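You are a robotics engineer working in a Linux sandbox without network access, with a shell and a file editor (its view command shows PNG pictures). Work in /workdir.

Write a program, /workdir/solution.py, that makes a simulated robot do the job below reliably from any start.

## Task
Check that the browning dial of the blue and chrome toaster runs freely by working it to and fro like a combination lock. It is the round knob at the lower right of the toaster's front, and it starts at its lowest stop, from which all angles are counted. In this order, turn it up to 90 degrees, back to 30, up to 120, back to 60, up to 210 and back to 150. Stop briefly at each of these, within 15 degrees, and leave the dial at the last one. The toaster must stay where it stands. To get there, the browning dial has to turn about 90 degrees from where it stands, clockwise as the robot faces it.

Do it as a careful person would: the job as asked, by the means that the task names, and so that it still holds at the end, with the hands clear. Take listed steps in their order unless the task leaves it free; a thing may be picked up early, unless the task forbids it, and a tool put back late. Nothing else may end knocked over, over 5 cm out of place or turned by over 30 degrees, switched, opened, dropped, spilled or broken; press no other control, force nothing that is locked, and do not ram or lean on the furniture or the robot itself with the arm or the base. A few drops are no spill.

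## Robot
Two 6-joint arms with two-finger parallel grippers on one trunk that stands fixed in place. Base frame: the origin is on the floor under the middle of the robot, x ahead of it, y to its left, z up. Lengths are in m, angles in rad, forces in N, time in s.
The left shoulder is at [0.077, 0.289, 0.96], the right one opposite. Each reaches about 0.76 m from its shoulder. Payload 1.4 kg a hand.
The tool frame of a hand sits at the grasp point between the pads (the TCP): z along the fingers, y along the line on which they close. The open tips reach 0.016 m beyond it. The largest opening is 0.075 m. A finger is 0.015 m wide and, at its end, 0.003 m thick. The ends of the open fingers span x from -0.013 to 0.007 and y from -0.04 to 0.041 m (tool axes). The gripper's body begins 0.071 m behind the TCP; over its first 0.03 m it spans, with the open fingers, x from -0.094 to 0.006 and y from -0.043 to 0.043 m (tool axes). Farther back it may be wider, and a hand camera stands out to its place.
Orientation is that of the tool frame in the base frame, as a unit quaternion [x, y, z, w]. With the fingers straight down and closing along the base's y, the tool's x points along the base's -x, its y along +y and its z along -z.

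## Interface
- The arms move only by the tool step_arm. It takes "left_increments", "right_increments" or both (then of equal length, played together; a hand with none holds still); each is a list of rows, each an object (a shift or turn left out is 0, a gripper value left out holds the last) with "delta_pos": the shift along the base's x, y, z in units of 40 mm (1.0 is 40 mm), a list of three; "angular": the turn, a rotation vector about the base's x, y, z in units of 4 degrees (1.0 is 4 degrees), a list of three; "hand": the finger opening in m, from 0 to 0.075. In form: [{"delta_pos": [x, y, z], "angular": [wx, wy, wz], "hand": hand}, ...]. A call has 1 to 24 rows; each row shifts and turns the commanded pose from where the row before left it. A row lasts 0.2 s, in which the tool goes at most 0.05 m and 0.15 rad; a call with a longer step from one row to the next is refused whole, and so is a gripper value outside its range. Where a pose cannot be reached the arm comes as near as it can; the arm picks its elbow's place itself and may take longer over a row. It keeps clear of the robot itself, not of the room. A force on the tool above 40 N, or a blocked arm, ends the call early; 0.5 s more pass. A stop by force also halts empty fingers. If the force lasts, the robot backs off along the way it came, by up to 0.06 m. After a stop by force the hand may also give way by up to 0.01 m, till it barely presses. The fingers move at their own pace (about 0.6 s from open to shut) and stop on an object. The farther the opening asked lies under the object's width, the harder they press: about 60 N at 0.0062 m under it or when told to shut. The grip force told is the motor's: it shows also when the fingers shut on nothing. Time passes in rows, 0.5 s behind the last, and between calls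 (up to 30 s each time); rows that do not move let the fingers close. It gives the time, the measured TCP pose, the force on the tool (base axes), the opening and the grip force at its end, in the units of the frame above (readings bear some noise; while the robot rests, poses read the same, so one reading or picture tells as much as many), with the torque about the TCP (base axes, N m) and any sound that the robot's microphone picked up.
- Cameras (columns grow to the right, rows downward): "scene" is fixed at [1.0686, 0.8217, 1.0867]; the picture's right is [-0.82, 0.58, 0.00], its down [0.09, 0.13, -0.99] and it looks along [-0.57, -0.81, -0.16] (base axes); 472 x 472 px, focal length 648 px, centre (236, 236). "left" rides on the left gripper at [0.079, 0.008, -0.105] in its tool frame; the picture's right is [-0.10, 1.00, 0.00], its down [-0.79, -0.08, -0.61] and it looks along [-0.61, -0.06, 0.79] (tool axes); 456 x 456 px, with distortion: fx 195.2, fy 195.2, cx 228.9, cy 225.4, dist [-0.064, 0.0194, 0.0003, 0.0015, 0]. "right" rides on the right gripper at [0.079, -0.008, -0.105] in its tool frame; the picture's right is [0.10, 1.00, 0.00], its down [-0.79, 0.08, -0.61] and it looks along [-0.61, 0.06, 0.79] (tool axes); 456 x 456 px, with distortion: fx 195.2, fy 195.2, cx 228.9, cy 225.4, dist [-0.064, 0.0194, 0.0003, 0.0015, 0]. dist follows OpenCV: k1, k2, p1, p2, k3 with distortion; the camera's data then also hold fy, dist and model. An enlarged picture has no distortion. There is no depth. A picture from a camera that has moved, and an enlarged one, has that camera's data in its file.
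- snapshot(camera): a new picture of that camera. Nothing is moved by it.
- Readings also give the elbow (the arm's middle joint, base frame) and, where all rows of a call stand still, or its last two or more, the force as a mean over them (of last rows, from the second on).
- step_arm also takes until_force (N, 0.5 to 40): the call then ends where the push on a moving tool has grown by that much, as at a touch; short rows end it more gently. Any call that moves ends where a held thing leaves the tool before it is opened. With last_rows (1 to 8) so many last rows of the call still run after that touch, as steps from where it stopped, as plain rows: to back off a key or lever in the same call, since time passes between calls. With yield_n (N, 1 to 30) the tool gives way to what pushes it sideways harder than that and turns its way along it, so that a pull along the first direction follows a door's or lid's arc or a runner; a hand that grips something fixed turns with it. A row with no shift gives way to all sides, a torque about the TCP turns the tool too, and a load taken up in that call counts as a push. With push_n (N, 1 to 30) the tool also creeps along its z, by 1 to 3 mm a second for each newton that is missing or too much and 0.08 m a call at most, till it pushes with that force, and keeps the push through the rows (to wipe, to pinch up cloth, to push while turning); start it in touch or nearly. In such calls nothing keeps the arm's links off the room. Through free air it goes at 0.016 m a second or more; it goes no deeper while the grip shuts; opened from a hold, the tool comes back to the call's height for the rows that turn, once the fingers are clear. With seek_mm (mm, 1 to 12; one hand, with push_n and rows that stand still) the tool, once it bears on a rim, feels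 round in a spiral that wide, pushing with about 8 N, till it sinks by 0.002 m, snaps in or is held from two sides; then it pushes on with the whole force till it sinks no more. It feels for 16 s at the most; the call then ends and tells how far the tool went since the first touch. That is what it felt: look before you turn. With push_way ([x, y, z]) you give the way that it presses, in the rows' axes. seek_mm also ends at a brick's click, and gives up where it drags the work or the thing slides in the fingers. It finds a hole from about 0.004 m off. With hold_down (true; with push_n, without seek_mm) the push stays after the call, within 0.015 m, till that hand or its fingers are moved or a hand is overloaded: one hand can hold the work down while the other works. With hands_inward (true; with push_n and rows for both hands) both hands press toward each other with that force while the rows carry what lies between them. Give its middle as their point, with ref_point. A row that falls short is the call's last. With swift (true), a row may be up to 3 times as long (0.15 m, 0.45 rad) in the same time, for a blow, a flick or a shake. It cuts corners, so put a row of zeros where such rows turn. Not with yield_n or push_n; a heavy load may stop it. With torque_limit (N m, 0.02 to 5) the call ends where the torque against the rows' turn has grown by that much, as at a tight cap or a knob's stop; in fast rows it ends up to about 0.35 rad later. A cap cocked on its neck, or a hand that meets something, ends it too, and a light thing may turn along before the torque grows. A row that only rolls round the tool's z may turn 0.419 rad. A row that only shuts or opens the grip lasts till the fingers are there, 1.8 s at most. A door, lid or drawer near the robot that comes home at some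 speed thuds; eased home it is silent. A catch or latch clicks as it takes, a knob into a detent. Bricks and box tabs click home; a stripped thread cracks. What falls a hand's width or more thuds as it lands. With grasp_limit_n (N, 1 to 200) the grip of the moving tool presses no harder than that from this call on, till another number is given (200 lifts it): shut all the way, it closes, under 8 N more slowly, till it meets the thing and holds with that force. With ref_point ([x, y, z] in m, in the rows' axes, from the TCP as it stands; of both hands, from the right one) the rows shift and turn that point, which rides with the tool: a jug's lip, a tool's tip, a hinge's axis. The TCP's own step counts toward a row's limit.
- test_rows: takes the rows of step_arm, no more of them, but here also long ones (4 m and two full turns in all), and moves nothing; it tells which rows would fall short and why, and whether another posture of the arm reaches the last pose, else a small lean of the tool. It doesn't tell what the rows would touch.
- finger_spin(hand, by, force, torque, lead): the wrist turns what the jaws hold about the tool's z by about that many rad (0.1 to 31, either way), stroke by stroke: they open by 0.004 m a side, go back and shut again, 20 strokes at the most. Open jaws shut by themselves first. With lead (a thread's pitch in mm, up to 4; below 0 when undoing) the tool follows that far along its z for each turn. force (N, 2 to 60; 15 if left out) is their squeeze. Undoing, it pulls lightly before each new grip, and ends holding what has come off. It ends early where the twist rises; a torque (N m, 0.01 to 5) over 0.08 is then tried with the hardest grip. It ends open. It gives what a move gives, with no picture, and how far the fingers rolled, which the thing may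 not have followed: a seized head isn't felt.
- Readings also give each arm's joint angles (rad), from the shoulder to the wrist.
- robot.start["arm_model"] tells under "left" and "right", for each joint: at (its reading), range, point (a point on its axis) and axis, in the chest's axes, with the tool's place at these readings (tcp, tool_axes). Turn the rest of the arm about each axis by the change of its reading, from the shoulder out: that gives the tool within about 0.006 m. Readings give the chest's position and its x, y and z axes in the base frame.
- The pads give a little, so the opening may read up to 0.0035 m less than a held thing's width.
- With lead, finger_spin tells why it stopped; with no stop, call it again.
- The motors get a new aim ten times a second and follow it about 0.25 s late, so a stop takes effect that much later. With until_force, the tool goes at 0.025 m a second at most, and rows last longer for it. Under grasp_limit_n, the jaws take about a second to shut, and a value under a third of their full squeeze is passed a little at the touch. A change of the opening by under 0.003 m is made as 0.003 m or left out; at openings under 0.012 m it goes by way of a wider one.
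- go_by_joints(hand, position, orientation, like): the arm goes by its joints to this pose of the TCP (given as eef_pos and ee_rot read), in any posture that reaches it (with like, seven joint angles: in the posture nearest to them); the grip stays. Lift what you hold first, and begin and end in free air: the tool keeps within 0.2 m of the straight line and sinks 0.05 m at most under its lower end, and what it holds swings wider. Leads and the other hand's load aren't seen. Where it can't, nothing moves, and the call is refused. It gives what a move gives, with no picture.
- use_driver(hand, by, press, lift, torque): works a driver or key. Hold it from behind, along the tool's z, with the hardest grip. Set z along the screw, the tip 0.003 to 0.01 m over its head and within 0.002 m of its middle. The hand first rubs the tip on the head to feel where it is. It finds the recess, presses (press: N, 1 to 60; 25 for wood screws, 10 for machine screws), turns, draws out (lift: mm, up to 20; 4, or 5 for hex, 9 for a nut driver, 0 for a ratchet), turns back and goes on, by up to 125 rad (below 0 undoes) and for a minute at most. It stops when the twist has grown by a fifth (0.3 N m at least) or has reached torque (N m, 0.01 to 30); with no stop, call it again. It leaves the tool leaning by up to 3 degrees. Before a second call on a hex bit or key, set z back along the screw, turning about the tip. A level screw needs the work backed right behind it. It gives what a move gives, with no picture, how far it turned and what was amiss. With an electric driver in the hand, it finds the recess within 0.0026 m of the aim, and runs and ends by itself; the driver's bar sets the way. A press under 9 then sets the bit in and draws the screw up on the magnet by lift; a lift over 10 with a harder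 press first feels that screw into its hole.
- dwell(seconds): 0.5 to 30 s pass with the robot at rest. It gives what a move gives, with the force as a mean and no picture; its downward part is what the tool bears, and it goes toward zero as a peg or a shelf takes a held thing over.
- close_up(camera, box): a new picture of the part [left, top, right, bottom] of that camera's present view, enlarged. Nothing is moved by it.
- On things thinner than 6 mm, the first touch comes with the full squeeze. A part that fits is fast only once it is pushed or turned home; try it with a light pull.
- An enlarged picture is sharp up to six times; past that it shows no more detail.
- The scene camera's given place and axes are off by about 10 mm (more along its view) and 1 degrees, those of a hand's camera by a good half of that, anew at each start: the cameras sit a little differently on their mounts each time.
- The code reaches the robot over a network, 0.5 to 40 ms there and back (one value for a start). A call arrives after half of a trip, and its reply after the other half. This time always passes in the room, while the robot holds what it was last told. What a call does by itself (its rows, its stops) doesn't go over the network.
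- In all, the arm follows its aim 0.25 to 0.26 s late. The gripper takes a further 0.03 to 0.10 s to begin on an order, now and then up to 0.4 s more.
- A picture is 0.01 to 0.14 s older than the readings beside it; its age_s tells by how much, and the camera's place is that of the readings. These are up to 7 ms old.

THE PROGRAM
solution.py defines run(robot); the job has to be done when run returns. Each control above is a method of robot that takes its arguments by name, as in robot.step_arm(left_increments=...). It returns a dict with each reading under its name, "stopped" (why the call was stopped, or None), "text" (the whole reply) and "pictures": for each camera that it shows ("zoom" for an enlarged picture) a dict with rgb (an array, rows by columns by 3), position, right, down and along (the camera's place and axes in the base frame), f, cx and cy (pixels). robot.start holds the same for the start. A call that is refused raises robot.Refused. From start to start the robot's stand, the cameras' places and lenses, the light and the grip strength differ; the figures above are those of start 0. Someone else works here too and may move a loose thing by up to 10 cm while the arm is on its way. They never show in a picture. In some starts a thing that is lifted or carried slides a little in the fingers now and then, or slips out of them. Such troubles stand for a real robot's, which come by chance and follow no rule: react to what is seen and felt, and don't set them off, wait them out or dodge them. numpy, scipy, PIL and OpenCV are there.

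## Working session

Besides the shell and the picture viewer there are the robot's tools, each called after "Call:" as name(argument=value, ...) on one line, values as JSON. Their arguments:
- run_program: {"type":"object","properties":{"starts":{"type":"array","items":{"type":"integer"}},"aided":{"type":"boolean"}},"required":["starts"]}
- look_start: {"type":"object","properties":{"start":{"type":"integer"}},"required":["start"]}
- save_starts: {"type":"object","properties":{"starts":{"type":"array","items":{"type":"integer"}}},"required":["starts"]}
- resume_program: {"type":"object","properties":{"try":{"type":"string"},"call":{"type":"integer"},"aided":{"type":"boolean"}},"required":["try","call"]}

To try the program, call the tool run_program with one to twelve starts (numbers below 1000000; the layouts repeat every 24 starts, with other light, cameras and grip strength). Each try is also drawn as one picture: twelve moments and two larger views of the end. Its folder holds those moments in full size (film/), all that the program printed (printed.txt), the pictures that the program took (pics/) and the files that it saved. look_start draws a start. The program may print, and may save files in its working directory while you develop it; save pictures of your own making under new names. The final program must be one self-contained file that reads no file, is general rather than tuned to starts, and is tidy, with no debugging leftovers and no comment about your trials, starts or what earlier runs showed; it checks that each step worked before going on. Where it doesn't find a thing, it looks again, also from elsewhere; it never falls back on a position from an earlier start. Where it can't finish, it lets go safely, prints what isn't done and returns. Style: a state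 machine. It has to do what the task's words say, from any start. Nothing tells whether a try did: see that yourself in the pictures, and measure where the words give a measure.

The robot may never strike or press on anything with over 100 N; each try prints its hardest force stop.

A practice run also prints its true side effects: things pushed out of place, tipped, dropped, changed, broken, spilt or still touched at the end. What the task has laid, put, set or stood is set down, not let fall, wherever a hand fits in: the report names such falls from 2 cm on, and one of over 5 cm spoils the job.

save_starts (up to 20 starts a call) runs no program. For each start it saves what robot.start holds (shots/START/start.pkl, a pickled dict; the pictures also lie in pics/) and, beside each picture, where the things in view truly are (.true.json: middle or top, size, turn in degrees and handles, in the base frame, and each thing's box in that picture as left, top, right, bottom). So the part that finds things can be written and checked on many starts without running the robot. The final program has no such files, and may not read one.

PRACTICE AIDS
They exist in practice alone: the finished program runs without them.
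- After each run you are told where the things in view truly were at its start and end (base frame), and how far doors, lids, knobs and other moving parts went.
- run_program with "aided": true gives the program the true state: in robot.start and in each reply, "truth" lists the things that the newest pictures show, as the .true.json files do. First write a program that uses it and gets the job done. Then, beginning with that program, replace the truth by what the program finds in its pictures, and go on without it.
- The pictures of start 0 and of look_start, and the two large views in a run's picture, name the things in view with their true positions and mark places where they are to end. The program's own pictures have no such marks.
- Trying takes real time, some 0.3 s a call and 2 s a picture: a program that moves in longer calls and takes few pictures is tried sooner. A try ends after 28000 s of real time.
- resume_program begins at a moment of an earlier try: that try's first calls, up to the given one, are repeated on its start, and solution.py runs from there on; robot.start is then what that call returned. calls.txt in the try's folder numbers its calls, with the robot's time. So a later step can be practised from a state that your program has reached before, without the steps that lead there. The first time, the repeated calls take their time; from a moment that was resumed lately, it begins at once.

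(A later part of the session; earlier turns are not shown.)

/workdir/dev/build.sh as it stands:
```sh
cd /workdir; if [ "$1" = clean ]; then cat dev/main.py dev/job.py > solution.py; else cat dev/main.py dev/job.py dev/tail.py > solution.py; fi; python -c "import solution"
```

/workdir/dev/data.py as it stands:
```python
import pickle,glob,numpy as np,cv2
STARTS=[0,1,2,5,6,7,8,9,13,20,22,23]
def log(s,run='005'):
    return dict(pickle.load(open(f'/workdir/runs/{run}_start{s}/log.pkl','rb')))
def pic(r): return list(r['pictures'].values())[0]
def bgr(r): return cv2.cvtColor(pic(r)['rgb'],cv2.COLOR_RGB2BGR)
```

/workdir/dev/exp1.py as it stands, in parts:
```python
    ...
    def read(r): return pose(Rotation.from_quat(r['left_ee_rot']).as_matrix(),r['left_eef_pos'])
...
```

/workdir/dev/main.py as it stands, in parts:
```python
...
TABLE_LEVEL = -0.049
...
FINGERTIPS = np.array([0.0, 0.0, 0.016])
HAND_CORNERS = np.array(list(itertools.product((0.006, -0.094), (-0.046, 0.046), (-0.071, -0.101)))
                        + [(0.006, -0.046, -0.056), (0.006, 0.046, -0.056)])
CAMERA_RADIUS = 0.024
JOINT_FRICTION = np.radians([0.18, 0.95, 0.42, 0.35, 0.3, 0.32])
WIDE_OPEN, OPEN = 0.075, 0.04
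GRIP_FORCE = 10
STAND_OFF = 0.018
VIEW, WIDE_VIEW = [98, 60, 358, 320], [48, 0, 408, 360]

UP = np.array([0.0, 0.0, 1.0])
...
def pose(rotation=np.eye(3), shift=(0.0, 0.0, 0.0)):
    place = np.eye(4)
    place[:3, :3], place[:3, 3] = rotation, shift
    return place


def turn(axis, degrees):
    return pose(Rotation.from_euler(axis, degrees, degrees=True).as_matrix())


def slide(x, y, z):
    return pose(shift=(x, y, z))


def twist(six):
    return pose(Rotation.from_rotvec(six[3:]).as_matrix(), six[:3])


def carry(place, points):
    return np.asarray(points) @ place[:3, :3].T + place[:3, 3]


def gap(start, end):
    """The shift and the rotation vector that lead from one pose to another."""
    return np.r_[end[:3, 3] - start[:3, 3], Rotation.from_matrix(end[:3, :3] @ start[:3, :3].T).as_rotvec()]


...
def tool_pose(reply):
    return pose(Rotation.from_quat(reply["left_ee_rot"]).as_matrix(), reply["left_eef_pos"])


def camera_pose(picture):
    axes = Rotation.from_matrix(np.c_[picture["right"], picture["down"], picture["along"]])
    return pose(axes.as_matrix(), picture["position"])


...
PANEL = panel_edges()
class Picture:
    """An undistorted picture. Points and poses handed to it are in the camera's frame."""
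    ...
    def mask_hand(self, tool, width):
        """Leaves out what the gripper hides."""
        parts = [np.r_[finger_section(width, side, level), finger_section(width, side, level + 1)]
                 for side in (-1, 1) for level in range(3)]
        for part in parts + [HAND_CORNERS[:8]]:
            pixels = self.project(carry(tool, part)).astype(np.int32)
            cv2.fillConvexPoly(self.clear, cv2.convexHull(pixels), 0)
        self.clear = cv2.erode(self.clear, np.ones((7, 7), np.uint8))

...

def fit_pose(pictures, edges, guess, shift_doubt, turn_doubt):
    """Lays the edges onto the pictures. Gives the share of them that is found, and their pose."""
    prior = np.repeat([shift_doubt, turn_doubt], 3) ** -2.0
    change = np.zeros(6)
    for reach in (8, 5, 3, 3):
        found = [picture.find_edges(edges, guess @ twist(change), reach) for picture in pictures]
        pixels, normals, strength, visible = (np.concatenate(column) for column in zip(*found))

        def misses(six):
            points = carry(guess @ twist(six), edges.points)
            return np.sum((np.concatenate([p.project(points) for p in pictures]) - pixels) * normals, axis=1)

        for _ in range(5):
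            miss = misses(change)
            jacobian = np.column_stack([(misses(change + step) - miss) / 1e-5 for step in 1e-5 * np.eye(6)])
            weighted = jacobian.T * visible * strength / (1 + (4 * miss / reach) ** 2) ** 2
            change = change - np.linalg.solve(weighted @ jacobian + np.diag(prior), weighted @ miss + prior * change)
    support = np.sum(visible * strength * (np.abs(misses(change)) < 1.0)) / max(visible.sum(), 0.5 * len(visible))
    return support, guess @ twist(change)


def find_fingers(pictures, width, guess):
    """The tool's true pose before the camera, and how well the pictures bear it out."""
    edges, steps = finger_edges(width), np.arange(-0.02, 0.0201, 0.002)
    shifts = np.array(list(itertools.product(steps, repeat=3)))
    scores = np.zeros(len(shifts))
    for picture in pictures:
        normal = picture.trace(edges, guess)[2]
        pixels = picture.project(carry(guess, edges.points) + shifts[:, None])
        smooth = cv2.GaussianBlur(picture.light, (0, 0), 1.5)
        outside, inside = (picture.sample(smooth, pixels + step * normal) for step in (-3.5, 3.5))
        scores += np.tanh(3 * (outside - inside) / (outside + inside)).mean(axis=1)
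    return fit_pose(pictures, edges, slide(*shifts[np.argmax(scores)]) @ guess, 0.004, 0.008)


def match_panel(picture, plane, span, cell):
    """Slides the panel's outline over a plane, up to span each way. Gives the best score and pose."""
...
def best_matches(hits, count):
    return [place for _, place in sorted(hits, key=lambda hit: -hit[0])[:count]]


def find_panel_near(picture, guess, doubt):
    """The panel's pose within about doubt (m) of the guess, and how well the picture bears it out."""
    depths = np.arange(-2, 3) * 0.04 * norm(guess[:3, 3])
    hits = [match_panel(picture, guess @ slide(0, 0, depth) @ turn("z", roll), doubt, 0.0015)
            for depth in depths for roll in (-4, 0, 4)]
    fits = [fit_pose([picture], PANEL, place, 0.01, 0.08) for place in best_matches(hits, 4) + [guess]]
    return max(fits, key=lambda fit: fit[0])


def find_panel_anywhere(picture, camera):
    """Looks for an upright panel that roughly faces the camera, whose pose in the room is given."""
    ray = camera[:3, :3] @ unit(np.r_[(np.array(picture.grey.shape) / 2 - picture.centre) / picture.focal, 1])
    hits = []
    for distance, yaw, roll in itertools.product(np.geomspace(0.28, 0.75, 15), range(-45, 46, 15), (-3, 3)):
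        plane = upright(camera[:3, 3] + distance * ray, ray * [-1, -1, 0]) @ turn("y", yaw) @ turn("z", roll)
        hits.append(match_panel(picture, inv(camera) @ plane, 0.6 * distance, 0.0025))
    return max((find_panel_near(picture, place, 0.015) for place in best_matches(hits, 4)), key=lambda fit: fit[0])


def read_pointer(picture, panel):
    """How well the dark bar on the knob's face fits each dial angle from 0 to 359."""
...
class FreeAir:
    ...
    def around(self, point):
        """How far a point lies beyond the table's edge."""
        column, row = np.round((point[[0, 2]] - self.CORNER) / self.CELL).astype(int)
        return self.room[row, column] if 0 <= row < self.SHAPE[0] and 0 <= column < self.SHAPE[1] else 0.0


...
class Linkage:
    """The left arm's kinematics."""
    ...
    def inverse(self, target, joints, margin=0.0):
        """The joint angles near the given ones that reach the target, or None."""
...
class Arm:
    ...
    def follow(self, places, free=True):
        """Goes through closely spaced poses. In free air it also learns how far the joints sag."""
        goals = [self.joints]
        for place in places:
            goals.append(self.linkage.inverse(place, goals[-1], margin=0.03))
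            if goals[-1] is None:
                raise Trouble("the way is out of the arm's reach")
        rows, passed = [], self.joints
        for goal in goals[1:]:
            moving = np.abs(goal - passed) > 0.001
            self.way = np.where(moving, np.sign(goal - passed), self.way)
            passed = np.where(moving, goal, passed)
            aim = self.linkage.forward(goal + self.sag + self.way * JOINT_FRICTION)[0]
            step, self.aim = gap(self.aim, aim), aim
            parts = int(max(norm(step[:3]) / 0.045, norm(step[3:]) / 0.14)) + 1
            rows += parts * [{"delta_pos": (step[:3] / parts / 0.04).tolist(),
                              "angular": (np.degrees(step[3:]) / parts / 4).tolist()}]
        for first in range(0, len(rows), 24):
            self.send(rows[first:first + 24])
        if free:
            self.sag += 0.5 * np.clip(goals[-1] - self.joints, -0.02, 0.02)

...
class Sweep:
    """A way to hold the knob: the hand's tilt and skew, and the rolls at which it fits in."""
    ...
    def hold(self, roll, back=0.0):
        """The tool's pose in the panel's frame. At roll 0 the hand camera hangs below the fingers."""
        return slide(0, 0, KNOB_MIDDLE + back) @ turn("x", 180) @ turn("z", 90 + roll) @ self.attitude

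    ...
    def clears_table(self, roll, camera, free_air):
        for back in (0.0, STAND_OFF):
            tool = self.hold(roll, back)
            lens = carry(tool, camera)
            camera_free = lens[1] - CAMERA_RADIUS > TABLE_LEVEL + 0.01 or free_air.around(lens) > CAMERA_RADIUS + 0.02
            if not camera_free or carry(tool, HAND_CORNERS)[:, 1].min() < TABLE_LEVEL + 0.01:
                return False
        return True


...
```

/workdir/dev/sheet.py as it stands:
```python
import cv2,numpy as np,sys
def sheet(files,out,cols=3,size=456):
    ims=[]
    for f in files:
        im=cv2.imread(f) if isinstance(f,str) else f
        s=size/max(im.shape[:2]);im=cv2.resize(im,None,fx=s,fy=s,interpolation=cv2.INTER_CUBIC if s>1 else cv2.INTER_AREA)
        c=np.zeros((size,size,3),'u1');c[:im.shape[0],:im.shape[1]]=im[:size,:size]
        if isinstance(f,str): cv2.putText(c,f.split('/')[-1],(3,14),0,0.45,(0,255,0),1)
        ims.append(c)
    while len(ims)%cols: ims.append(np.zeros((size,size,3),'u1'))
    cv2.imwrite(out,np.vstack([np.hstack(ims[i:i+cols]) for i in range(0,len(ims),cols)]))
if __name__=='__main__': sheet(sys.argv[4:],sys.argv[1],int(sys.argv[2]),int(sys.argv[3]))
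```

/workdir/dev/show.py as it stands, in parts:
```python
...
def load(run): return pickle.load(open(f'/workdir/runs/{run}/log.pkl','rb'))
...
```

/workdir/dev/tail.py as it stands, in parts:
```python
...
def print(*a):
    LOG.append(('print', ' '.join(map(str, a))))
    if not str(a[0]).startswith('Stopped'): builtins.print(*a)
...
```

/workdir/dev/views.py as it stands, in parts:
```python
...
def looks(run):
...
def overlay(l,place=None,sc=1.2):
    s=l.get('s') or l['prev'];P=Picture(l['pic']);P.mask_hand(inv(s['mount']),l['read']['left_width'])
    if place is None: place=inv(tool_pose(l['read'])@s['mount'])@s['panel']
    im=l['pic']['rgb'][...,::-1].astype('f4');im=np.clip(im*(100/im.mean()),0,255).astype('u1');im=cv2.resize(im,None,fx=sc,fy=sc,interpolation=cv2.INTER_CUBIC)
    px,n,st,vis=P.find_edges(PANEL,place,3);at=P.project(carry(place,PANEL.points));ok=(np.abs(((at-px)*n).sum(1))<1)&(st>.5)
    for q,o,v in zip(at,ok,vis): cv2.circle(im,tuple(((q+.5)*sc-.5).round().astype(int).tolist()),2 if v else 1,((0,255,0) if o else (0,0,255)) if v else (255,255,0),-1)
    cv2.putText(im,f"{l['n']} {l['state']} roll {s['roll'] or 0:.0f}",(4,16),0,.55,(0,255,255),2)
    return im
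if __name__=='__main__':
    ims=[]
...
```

View /workdir/dev/a.png

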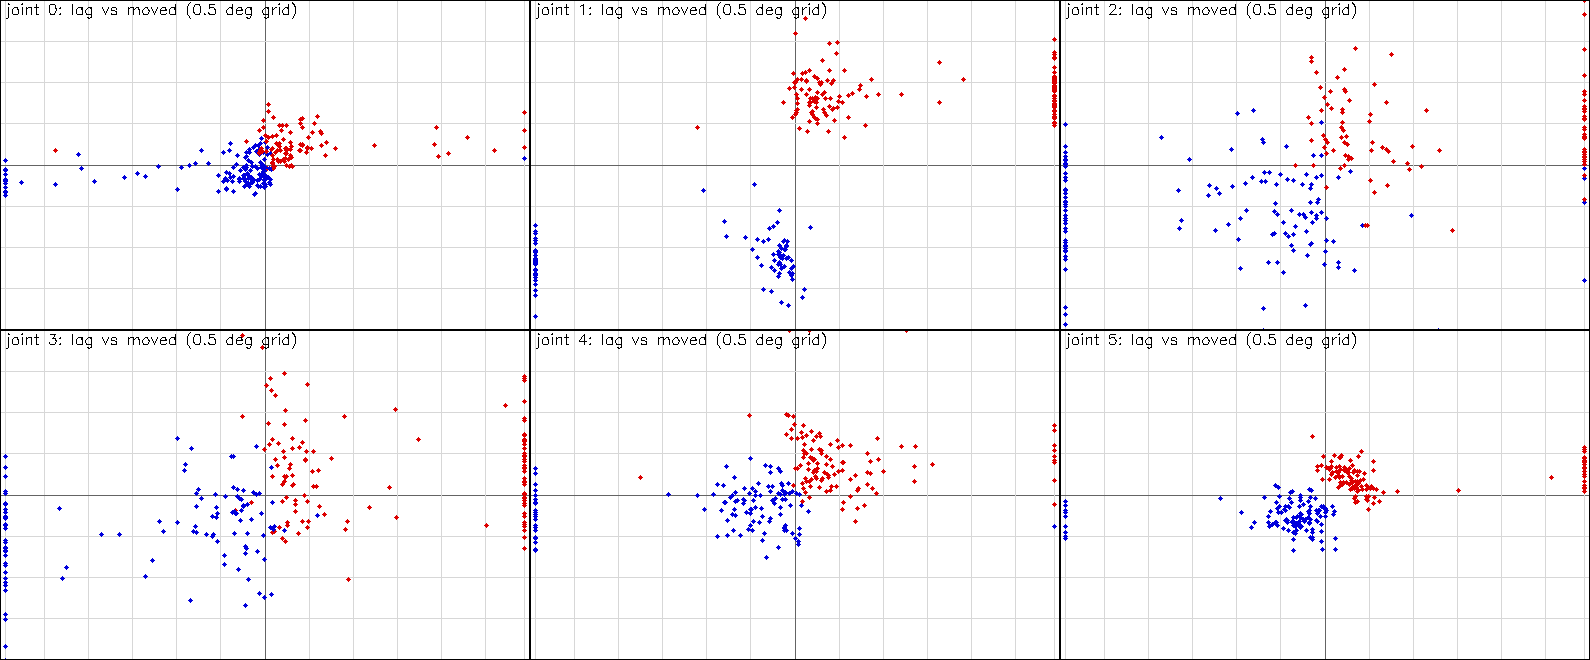

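```bash
cd /workdir; python - <<'E'
s=open('dev/main.py').read()
def rep(a,b):
    global s
    assert s.count(a)==1,(s.count(a),a);s=s.replace(a,b)
rep('''HAND_CORNERS = np.array(list(itertools.product((0.006, -0.094), (-0.046, 0.046), (-0.071, -0.101)))
                        + [(0.006, -0.046, -0.056), (0.006, 0.046, -0.056)])
CAMERA_RADIUS = 0.024
JOINT_FRICTION = np.radians([0.18, 0.95, 0.42, 0.35, 0.3, 0.32])
WIDE_OPEN, OPEN = 0.075, 0.04
GRIP_FORCE = 10
STAND_OFF = 0.018
''','''BODY = np.array([(x, y, z) for y in (-0.048, 0.048)
                 for x, z in ((0.006, -0.048), (0.006, -0.101), (-0.094, -0.101), (-0.094, -0.071))])
CAMERA_RADIUS = 0.022
JOINT_FRICTION = np.radians([0.15, 0.97, 0.42, 0.3, 0.24, 0.26])
WIDE_OPEN, OPEN = 0.075, 0.044
GRIP_FORCE = 10
CLOSE_BY, WELL_BACK = 0.015, 0.03
''')
rep("parts + [HAND_CORNERS[:8]]","parts + [BODY]")
rep('''def fit_pose(pictures, edges, guess, shift_doubt, turn_doubt):
    """Lays the edges onto the pictures. Gives the share of them that is found, and their pose."""
    prior = np.repeat([shift_doubt, turn_doubt], 3) ** -2.0
    change = np.zeros(6)
''','''def fit_pose(pictures, edges, start, guess, shift_doubt, turn_doubt):
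    """Lays the edges onto the pictures, from start and drawn toward guess.

    Gives the share of the edges that is found, and their pose.
    """
    prior = np.repeat([shift_doubt, turn_doubt], 3) ** -2.0
    change = gap(np.eye(4), inv(guess) @ start)
''')
rep('''    return fit_pose(pictures, edges, slide(*shifts[np.argmax(scores)]) @ guess, 0.004, 0.008)''',
'''    return fit_pose(pictures, edges, slide(*shifts[np.argmax(scores)]) @ guess, guess, 0.008, 0.008)''')
rep('''    depths = np.arange(-2, 3) * 0.04 * norm(guess[:3, 3])
    hits = [match_panel(picture, guess @ slide(0, 0, depth) @ turn("z", roll), doubt, 0.0015)
            for depth in depths for roll in (-4, 0, 4)]
    fits = [fit_pose([picture], PANEL, place, 0.01, 0.08) for place in best_matches(hits, 4) + [guess]]
''','''    depths, turn_doubt = np.arange(-2, 3) * 0.04 * norm(guess[:3, 3]), 1.2 * doubt
    hits = [match_panel(picture, guess @ slide(0, 0, depth) @ turn("z", roll), doubt, 0.0015)
            for depth in depths for roll in np.degrees([-turn_doubt, 0, turn_doubt])]
    fits = [fit_pose([picture], PANEL, start, guess, doubt / 2, turn_doubt)
            for start in best_matches(hits, 4) + [guess]]
''')
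rep("find_panel_near(picture, place, 0.015)","find_panel_near(picture, place, 0.05)")
rep("self.sag += 0.5 *","self.sag += 0.3 *")
rep('''        for back in (0.0, STAND_OFF):
            tool = self.hold(roll, back)
            lens = carry(tool, camera)
            camera_free = lens[1] - CAMERA_RADIUS > TABLE_LEVEL + 0.01 or free_air.around(lens) > CAMERA_RADIUS + 0.02
            if not camera_free or carry(tool, HAND_CORNERS)[:, 1].min() < TABLE_LEVEL + 0.01:
                return False
        return True
''','''        for back in (0.0, WELL_BACK):
            tool = self.hold(roll, back)
            lens = carry(tool, camera)
            distance = np.hypot(max(lens[1] - TABLE_LEVEL, 0), max(free_air.around(lens) - 0.005, 0))
            if min(distance - CAMERA_RADIUS, carry(tool, BODY)[:, 1].min() - TABLE_LEVEL) < 0.01:
                return False
        return True
''')
open('dev/main.py','w').write(s)
E
cat > dev/ev.py <<'E'
import sys;sys.path.insert(0,'/workdir/dev')
from views import *
from multiprocessing import Pool
def one(run):
    cv2.setNumThreads(1);rng=np.random.default_rng(0);out=[]
    for n,l in looks(run).items():
        if l['state'] not in('align','grip','stroke','engage') or l['prev'] is None: continue
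        s=l['prev'];P=Picture(l['pic']);P.mask_hand(inv(s['mount']),l['read']['left_width']);G=inv(tool_pose(l['read'])@s['mount'])@s['panel']
        sup,T=find_panel_near(P,G,.012);D=[]
        for k in range(2):
            s2,T2=find_panel_near(P,T@twist(rng.normal(size=6)*np.repeat([.003,.015],3)),.012);d=gap(np.eye(4),inv(T)@T2);D.append((norm(d[:3])*1000,np.degrees(norm(d[3:]))))
        sc=read_pointer(P,T);b=np.argmax(sc);d=gap(np.eye(4),inv(G)@T)
        out.append((run,n,(l.get('s') or s)['roll'],sup,*np.max(D,0),norm(d[:3])*1000,np.degrees(norm(d[3:])),(b-l['true']+180)%360-180 if l['true'] is not None else np.nan,sc[b],np.roll(sc,-b)[25:-25].max()))
    return out
if __name__=='__main__':
    R=sum(Pool(6).map(one,sys.argv[1:]),[]);A=np.array([r[2:] for r in R],float);np.set_printoptions(precision=2)
    print('roll sup dT dR jumpT jumpR dialerr score second')
    for lo,hi in((-110,-80),(-80,-60),(-60,-40),(-40,0),(0,55),(55,110)):
        B=A[(A[:,0]>=lo)&(A[:,0]<hi)]
        if len(B): print(lo,hi,len(B),'\n  min',np.nanmin(B,0)[1:],'\n  med',np.nanmedian(B,0)[1:],'\n  max',np.nanmax(B,0)[1:])
    for r in R:
        if r[3]<.65 or r[4]>1.5 or abs(r[8])>4 or r[9]<.45: print(r[:2],np.array(r[2:],float))
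E
nproc; time python dev/ev.py 007_start0 007_start1 007_start2
```

```text
2
roll sup dT dR jumpT jumpR dialerr score second
-110 -80 32 
  min [   0.51    0.12    0.29    0.35    0.06 -176.00    0.07   -0.02] 
  med [0.67 0.90 0.95 2.33 0.22 0.80 0.80 0.14] 
  max [  0.84  10.56   3.10  11.14   0.60 116.80   0.95   0.34]
-80 -60 7 
  min [ 0.93  0.25  0.36  0.45  0.08 -2.70  0.07  0.03] 
  med [ 0.95  1.36  1.03  1.94  0.28 -0.20  0.63  0.09] 
  max [ 0.99  2.85  2.20  8.32  0.40 81.30  0.80  0.20]
-60 -40 11 
  min [ 0.86  0.31  0.43  0.13  0.11 -3.30  0.65  0.05] 
  med [0.92 0.82 0.83 2.33 0.18 0.90 0.75 0.11] 
  max [0.98 1.63 1.16 4.28 0.74 4.30 0.84 0.22]
-40 0 5 
  min [ 0.69  0.13  0.10  1.59  0.13 -5.60  0.58  0.12] 
  med [0.75 0.64 0.36 2.50 0.40 2.80 0.84 0.12] 
  max [0.76 1.90 1.04 3.65 0.47 4.50 0.92 0.17]
0 55 51 
  min [ 0.90  0.04  0.08  0.13  0.04 -6.20  0.12 -0.01] 
  med [0.93 0.10 0.49 1.63 0.27 0.00 0.62 0.08] 
  max [0.96 0.46 1.38 5.33 0.73 6.10 0.90 0.24]
55 110 55 
  min [  0.88   0.03   0.05   0.18   0.05 -83.60   0.10  -0.02] 
  med [ 0.95  0.13  0.26  2.35  0.30 -1.00  0.48  0.06] 
  max [  1.00   0.41   2.19   5.19   1.02 131.70   0.86   0.19]
('007_start0', 16) [-94.82   0.55   7.11   1.21   2.49   0.29   1.00   0.83   0.18]
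('007_start0', 18) [-94.82   0.59   0.24   1.26   1.29   0.16  -1.00   0.88   0.21]
('007_start0', 19) [-94.82   0.59   0.12   0.58   1.27   0.09  -1.00   0.87   0.19]
('007_start0', 50) [45.04  0.91  0.16  0.49  1.98  0.17 -5.80  0.63  0.18]
('007_start0', 54) [44.95  0.91  0.11  0.28  1.54  0.27 -5.80  0.59  0.10]
('007_start0', 58) [90.29  0.99  0.03  0.19  4.09  0.74  4.40  0.52  0.01]
('007_start0', 66) [64.87  0.97  0.14  1.12  4.07  0.25 -3.90  0.44  0.04]
('007_start0', 74) [65.25  0.90  0.19  0.51  0.45  0.07 -4.80  0.48  0.05]
('007_start0', 86) [44.53  0.93  0.08  0.56  1.63  0.24  6.10  0.14  0.12]
('007_start0', 88) [44.71  0.92  0.07  0.33  0.72  0.17  5.60  0.33  0.04]
('007_start0', 90) [90.79  1.00  0.10  0.24  3.54  0.64  5.80  0.41  0.03]
('007_start0', 93) [44.48  0.92  0.20  0.84  3.48  0.66  1.80  0.16  0.07]
('007_start0', 98) [62.81  0.92  0.17  0.42  3.86  0.46 -6.20  0.59  0.06]
('007_start0', 102) [62.80  0.95  0.30  2.19  2.24  0.14 -6.20  0.36  0.08]
('007_start0', 106) [62.73  0.90  0.13  0.26  3.35  0.27 -1.20  0.40  0.19]
('007_start0', 110) [62.61  0.92  0.03  0.05  1.46  0.24 -4.20  0.35  0.06]
('007_start0', 112) [ 62.44   0.94   0.21   0.58   0.46   0.13 131.70   0.11   0.08]
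('007_start0', 114) [49.05  0.93  0.33  1.04  1.23  0.22  0.00  0.31  0.08]
('007_start0', 124) [45.06  0.91  0.15  0.26  0.37  0.27 -6.20  0.55  0.13]
('007_start0', 141) [44.80  0.93  0.10  0.43  0.33  0.08  4.80  0.28  0.05]
('007_start0', 143) [45.36  0.92  0.19  0.31  0.55  0.18  0.10  0.39  0.09]
('007_start0', 155) [ 59.62   0.94   0.09   0.16   1.83   0.10 -83.60   0.22   0.13]
('007_start0', 157) [59.82  0.93  0.07  0.20  0.95  0.14  4.20  0.20  0.06]
('007_start0', 162) [44.33  0.92  0.04  0.22  3.31  0.61  2.20  0.44  0.04]
('007_start0', 171) [73.23  0.98  0.24  0.96  3.60  0.23 -3.80  0.35  0.02]
('007_start0', 175) [73.09  0.88  0.10  0.14  0.43  1.02 -1.80  0.21  0.02]
('007_start0', 179) [73.11  0.91  0.18  0.44  1.70  0.17 -0.80  0.35  0.09]
('007_start0', 183) [72.98  0.93  0.19  0.47  1.50  0.28 -0.80  0.35  0.03]
('007_start0', 187) [73.07  0.92  0.15  0.14  1.71  0.12  1.20  0.31  0.04]
('007_start0', 191) [73.04  0.91  0.25  0.58  0.84  0.49  0.20  0.31  0.03]
('007_start0', 193) [72.99  0.91  0.36  1.61  0.18  0.14  1.30  0.42  0.07]
('007_start0', 195) [51.83  0.95  0.07  0.15  2.91  0.34 -2.40  0.26 -0.01]
('007_start1', 21) [-90.02   0.62   0.24   0.78   3.67   0.45  -4.00   0.95   0.04]
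('007_start1', 24) [-89.76   0.63   0.21   0.63   2.13   0.18   4.00   0.82   0.19]
('007_start1', 28) [-89.77   0.61  10.56   1.17  11.14   0.20 116.80   0.07  -0.02]
('007_start1', 30) [-89.95   0.64   1.61   1.14   0.55   0.06   4.00   0.88   0.02]
('007_start1', 32) [-45.18   0.91   0.92   1.01   2.49   0.38   4.30   0.73   0.08]
('007_start1', 40) [-90.63   0.65   0.20   0.83   3.05   0.23   4.80   0.73   0.20]
('007_start1', 42) [-90.18   0.62   6.82   1.14   2.55   0.19   0.80   0.89   0.14]
('007_start1', 61) [-50.37   0.92   1.63   1.16   2.33   0.13   0.50   0.75   0.11]
('007_start1', 64) [-89.88   0.66   2.22   1.40   2.47   0.19   3.10   0.83   0.17]
('007_start1', 72) [-63.91   0.94   2.44   2.08   8.32   0.28  81.30   0.07   0.03]
('007_start1', 74) [-63.94   0.93   2.85   2.20   0.58   0.08  -0.20   0.74   0.07]
('007_start1', 76) [ -84.68    0.64    7.51    0.93    7.51    0.20 -157.90    0.65    0.12]
('007_start1', 94) [-88.11   0.60   0.75   1.33   2.20   0.23   0.00   0.74   0.12]
('007_start1', 96) [ -92.61    0.51    7.24    3.10    4.42    0.46 -176.00    0.18    0.04]
('007_start1', 100) [-90.94   0.71   6.85   0.76   5.72   0.54   2.80   0.73   0.24]
('007_start1', 104) [-89.94   0.54   7.32   0.29   3.08   0.19   0.90   0.80   0.08]
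('007_start1', 108) [-90.53   0.67   6.16   1.71   1.93   0.13   1.90   0.81   0.10]
('007_start1', 151) [-30.57   0.75   1.90   1.04   2.86   0.40   4.50   0.84   0.15]
('007_start1', 162) [-90.24   0.68   1.75   1.15   0.75   0.54   2.40   0.70   0.16]
('007_start1', 168) [-90.04   0.71   0.50   0.83   0.73   0.30   7.40   0.72   0.11]
('007_start1', 170) [-89.92   0.72   0.64   0.67   0.38   0.12  -4.60   0.72   0.13]
('007_start1', 183) [-62.59   0.99   2.11   1.46   0.45   0.21  -2.30   0.66   0.20]
('007_start1', 185) [-33.13   0.75   1.05   0.80   2.18   0.13  -5.60   0.61   0.17]
('007_start1', 188) [-89.81   0.71   2.56   1.56   3.49   0.30  -4.90   0.64   0.15]
('007_start2', 37) [44.96  0.94  0.07  0.50  0.63  0.27 -6.00  0.59  0.11]
('007_start2', 41) [88.92  0.99  0.03  0.13  3.91  0.68  3.10  0.25  0.04]
('007_start2', 44) [44.04  0.94  0.05  0.34  4.35  0.53  4.50  0.61  0.07]
('007_start2', 52) [66.24  0.95  0.11  0.21  2.00  0.06 -4.50  0.65  0.05]
('007_start2', 58) [66.12  0.94  0.12  0.57  1.66  0.50 -6.90  0.63  0.11]
('007_start2', 60) [66.17  0.94  0.11  0.11  0.26  0.19 -6.00  0.77  0.05]
('007_start2', 62) [52.00  0.92  0.11  0.72  1.14  0.28 -4.90  0.69  0.10]
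('007_start2', 76) [90.38  1.00  0.06  0.18  3.65  0.63  5.60  0.73  0.05]
('007_start2', 79) [44.29  0.93  0.07  0.33  4.07  0.73  1.40  0.40  0.07]
('007_start2', 85) [59.58  0.94  0.21  0.53  1.40  0.41 -6.50  0.70  0.07]
('007_start2', 89) [59.74  0.96  0.15  0.56  2.90  0.24 -6.50  0.47  0.07]
('007_start2', 93) [59.27  0.94  0.41  1.37  0.80  0.05 -6.50  0.58  0.13]
('007_start2', 97) [ 59.33   0.93   0.09   0.18   1.86   0.11 128.50   0.12   0.10]
('007_start2', 117) [44.95  0.94  0.09  0.39  4.10  0.46 -4.80  0.55  0.08]
('007_start2', 121) [44.84  0.93  0.04  0.36  1.70  0.15 -4.80  0.54  0.11]
('007_start2', 125) [90.83  0.99  0.15  0.33  4.53  0.87 12.90  0.18  0.02]
('007_start2', 138) [44.73  0.93  0.09  0.28  4.42  0.32  2.80  0.12  0.05]
('007_start2', 150) [60.69  0.94  0.19  0.30  2.94  0.38 -1.00  0.41  0.10]
('007_start2', 153) [60.74  0.94  0.04  0.23  1.10  0.12  4.00  0.10  0.06]
('007_start2', 168) [73.29  0.99  0.10  0.33  2.35  0.11 -0.90  0.43  0.17]
('007_start2', 172) [73.03  0.98  0.11  0.83  4.49  0.56 -4.90  0.24  0.10]
('007_start2', 176) [73.03  0.94  0.20  1.02  0.76  0.10 -3.90  0.26  0.00]
('007_start2', 179) [73.15  0.94  0.23  0.44  2.31  0.21  1.10  0.44  0.06]
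('007_start2', 183) [52.20  0.96  0.08  0.83  1.66  0.21  3.50  0.18  0.05]
real	1m39.538s
user	3m5.450s
sys	0m1.887s
```

```bash
cd /workdir; cat > dev/t11.py <<'E'
import sys;sys.path.insert(0,'dev')
from main import *
from data import *
import pickle
np.set_printoptions(precision=1,suppress=True,linewidth=170)
a=np.array([.9397,-.342,0]);Rw=np.c_[np.cross(a,UP),UP,-a]
class NoAir:
    def around(s,p): return 0.
far=pose(Rw,np.array((0.7605,0.0265,0.809))+a*.0075);ERR=[]
for s in STARTS:
    l=log(s);st=pickle.load(open(f'shots/{s}/start.pkl','rb'));mount=inv(tool_pose(st))@camera_pose(st['pictures']['left'])
    sup,tool=find_fingers([Picture(pic(l['fing75']))],.075,inv(mount));W=pose(Rw,l['truth']+a*.0075)
    P=Picture(pic(l['work90']));P.mask_hand(tool,.04);C=camera_pose(pic(l['work90']));s3,T=find_panel_near(P,inv(C)@W,.05)
    E=inv(W)@C@inv(mount)@inv(tool)@T;d=gap(np.eye(4),E);ERR.append((E,inv(tool)[:3,3]));K=Linkage(st);line=f'{s} {d[:3]*1000} {np.degrees(d[3:])}'
    for al,ep in((10,8),(5,8),(10,12),(5,12),(0,12),(5,16)):
        sw=Sweep(al,ep);ok=[r for r in np.arange(30,106,2.5) if sw.clears_table(r,inv(tool)[:3,3],NoAir()) and K.inverse(far@E@sw.hold(r,-.008),np.array([.3,1.2,1.2,-.6,1.5,-1]),.1) is not None]
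        line+=f' | {al},{ep}: '+(f'{ok[0]:.0f}..{ok[-1]:.0f}' if ok else '------')
    print(line)
pickle.dump(ERR,open('dev/err.pkl','wb'))
E
python dev/t11.py; python dev/views.py 007_start0:86,112,157 007_start2:97,153 007_start1:72
```

```text
0 [11.  13.6  3.2] [ 1.3  0.9 -1.9] | 10,8: 50..85 | 5,8: 58..78 | 10,12: 45..92 | 5,12: 52..95 | 0,12: 55..95 | 5,16: 48..98
1 [ 8.8 13.6  0.2] [ 1.5  0.5 -1.1] | 10,8: 60..85 | 5,8: 65..78 | 10,12: 55..90 | 5,12: 60..95 | 0,12: 65..95 | 5,16: 55..98
2 [13.3 23.4 -1.9] [ 4.1  0.3 -3.5] | 10,8: 50..82 | 5,8: 58..78 | 10,12: 45..85 | 5,12: 52..95 | 0,12: 55..95 | 5,16: 48..98
5 [-3.3 -9.2 -9.5] [-2.  -0.  -0.6] | 10,8: ------ | 5,8: 60..72 | 10,12: ------ | 5,12: 55..70 | 0,12: 58..95 | 5,16: 50..55
6 [4.1 8.5 2.1] [ 0.5  1.9 -1. ] | 10,8: 52..85 | 5,8: 60..78 | 10,12: 48..88 | 5,12: 55..95 | 0,12: 58..95 | 5,16: 50..98
7 [  1.4 -17.3  -4.9] [-2.9  2.   1.3] | 10,8: ------ | 5,8: 58..72 | 10,12: ------ | 5,12: 52..72 | 0,12: 58..95 | 5,16: 50..62
8 [ -4.1 -18.   -7.1] [-2.   1.3  3.4] | 10,8: ------ | 5,8: 60..72 | 10,12: ------ | 5,12: 52..72 | 0,12: 58..95 | 5,16: 48..65
9 [-0.4 -4.  -6.1] [-0.8 -1.1  0.5] | 10,8: 50..70 | 5,8: 58..78 | 10,12: 45..68 | 5,12: 52..95 | 0,12: 55..95 | 5,16: 48..92
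13 [ 4.8  1.2 -8.8] [-1.8 -0.8 -4.4] | 10,8: ------ | 5,8: 58..78 | 10,12: ------ | 5,12: 52..80 | 0,12: 55..95 | 5,16: 48..68
20 [1.8 4.5 1.7] [2.  0.1 6.2] | 10,8: 52..85 | 5,8: 58..78 | 10,12: 48..92 | 5,12: 52..95 | 0,12: 58..95 | 5,16: 50..98
22 [ 4.3  7.6 -3.8] [ 1.  -2.4 -0.2] | 10,8: 58..85 | 5,8: 62..78 | 10,12: 50..92 | 5,12: 58..95 | 0,12: 60..95 | 5,16: 52..98
23 [ 7.8 16.4  2.1] [ 2.   2.  -1.3] | 10,8: 52..85 | 5,8: 60..78 | 10,12: 48..90 | 5,12: 52..95 | 0,12: 58..95 | 5,16: 50..98
```

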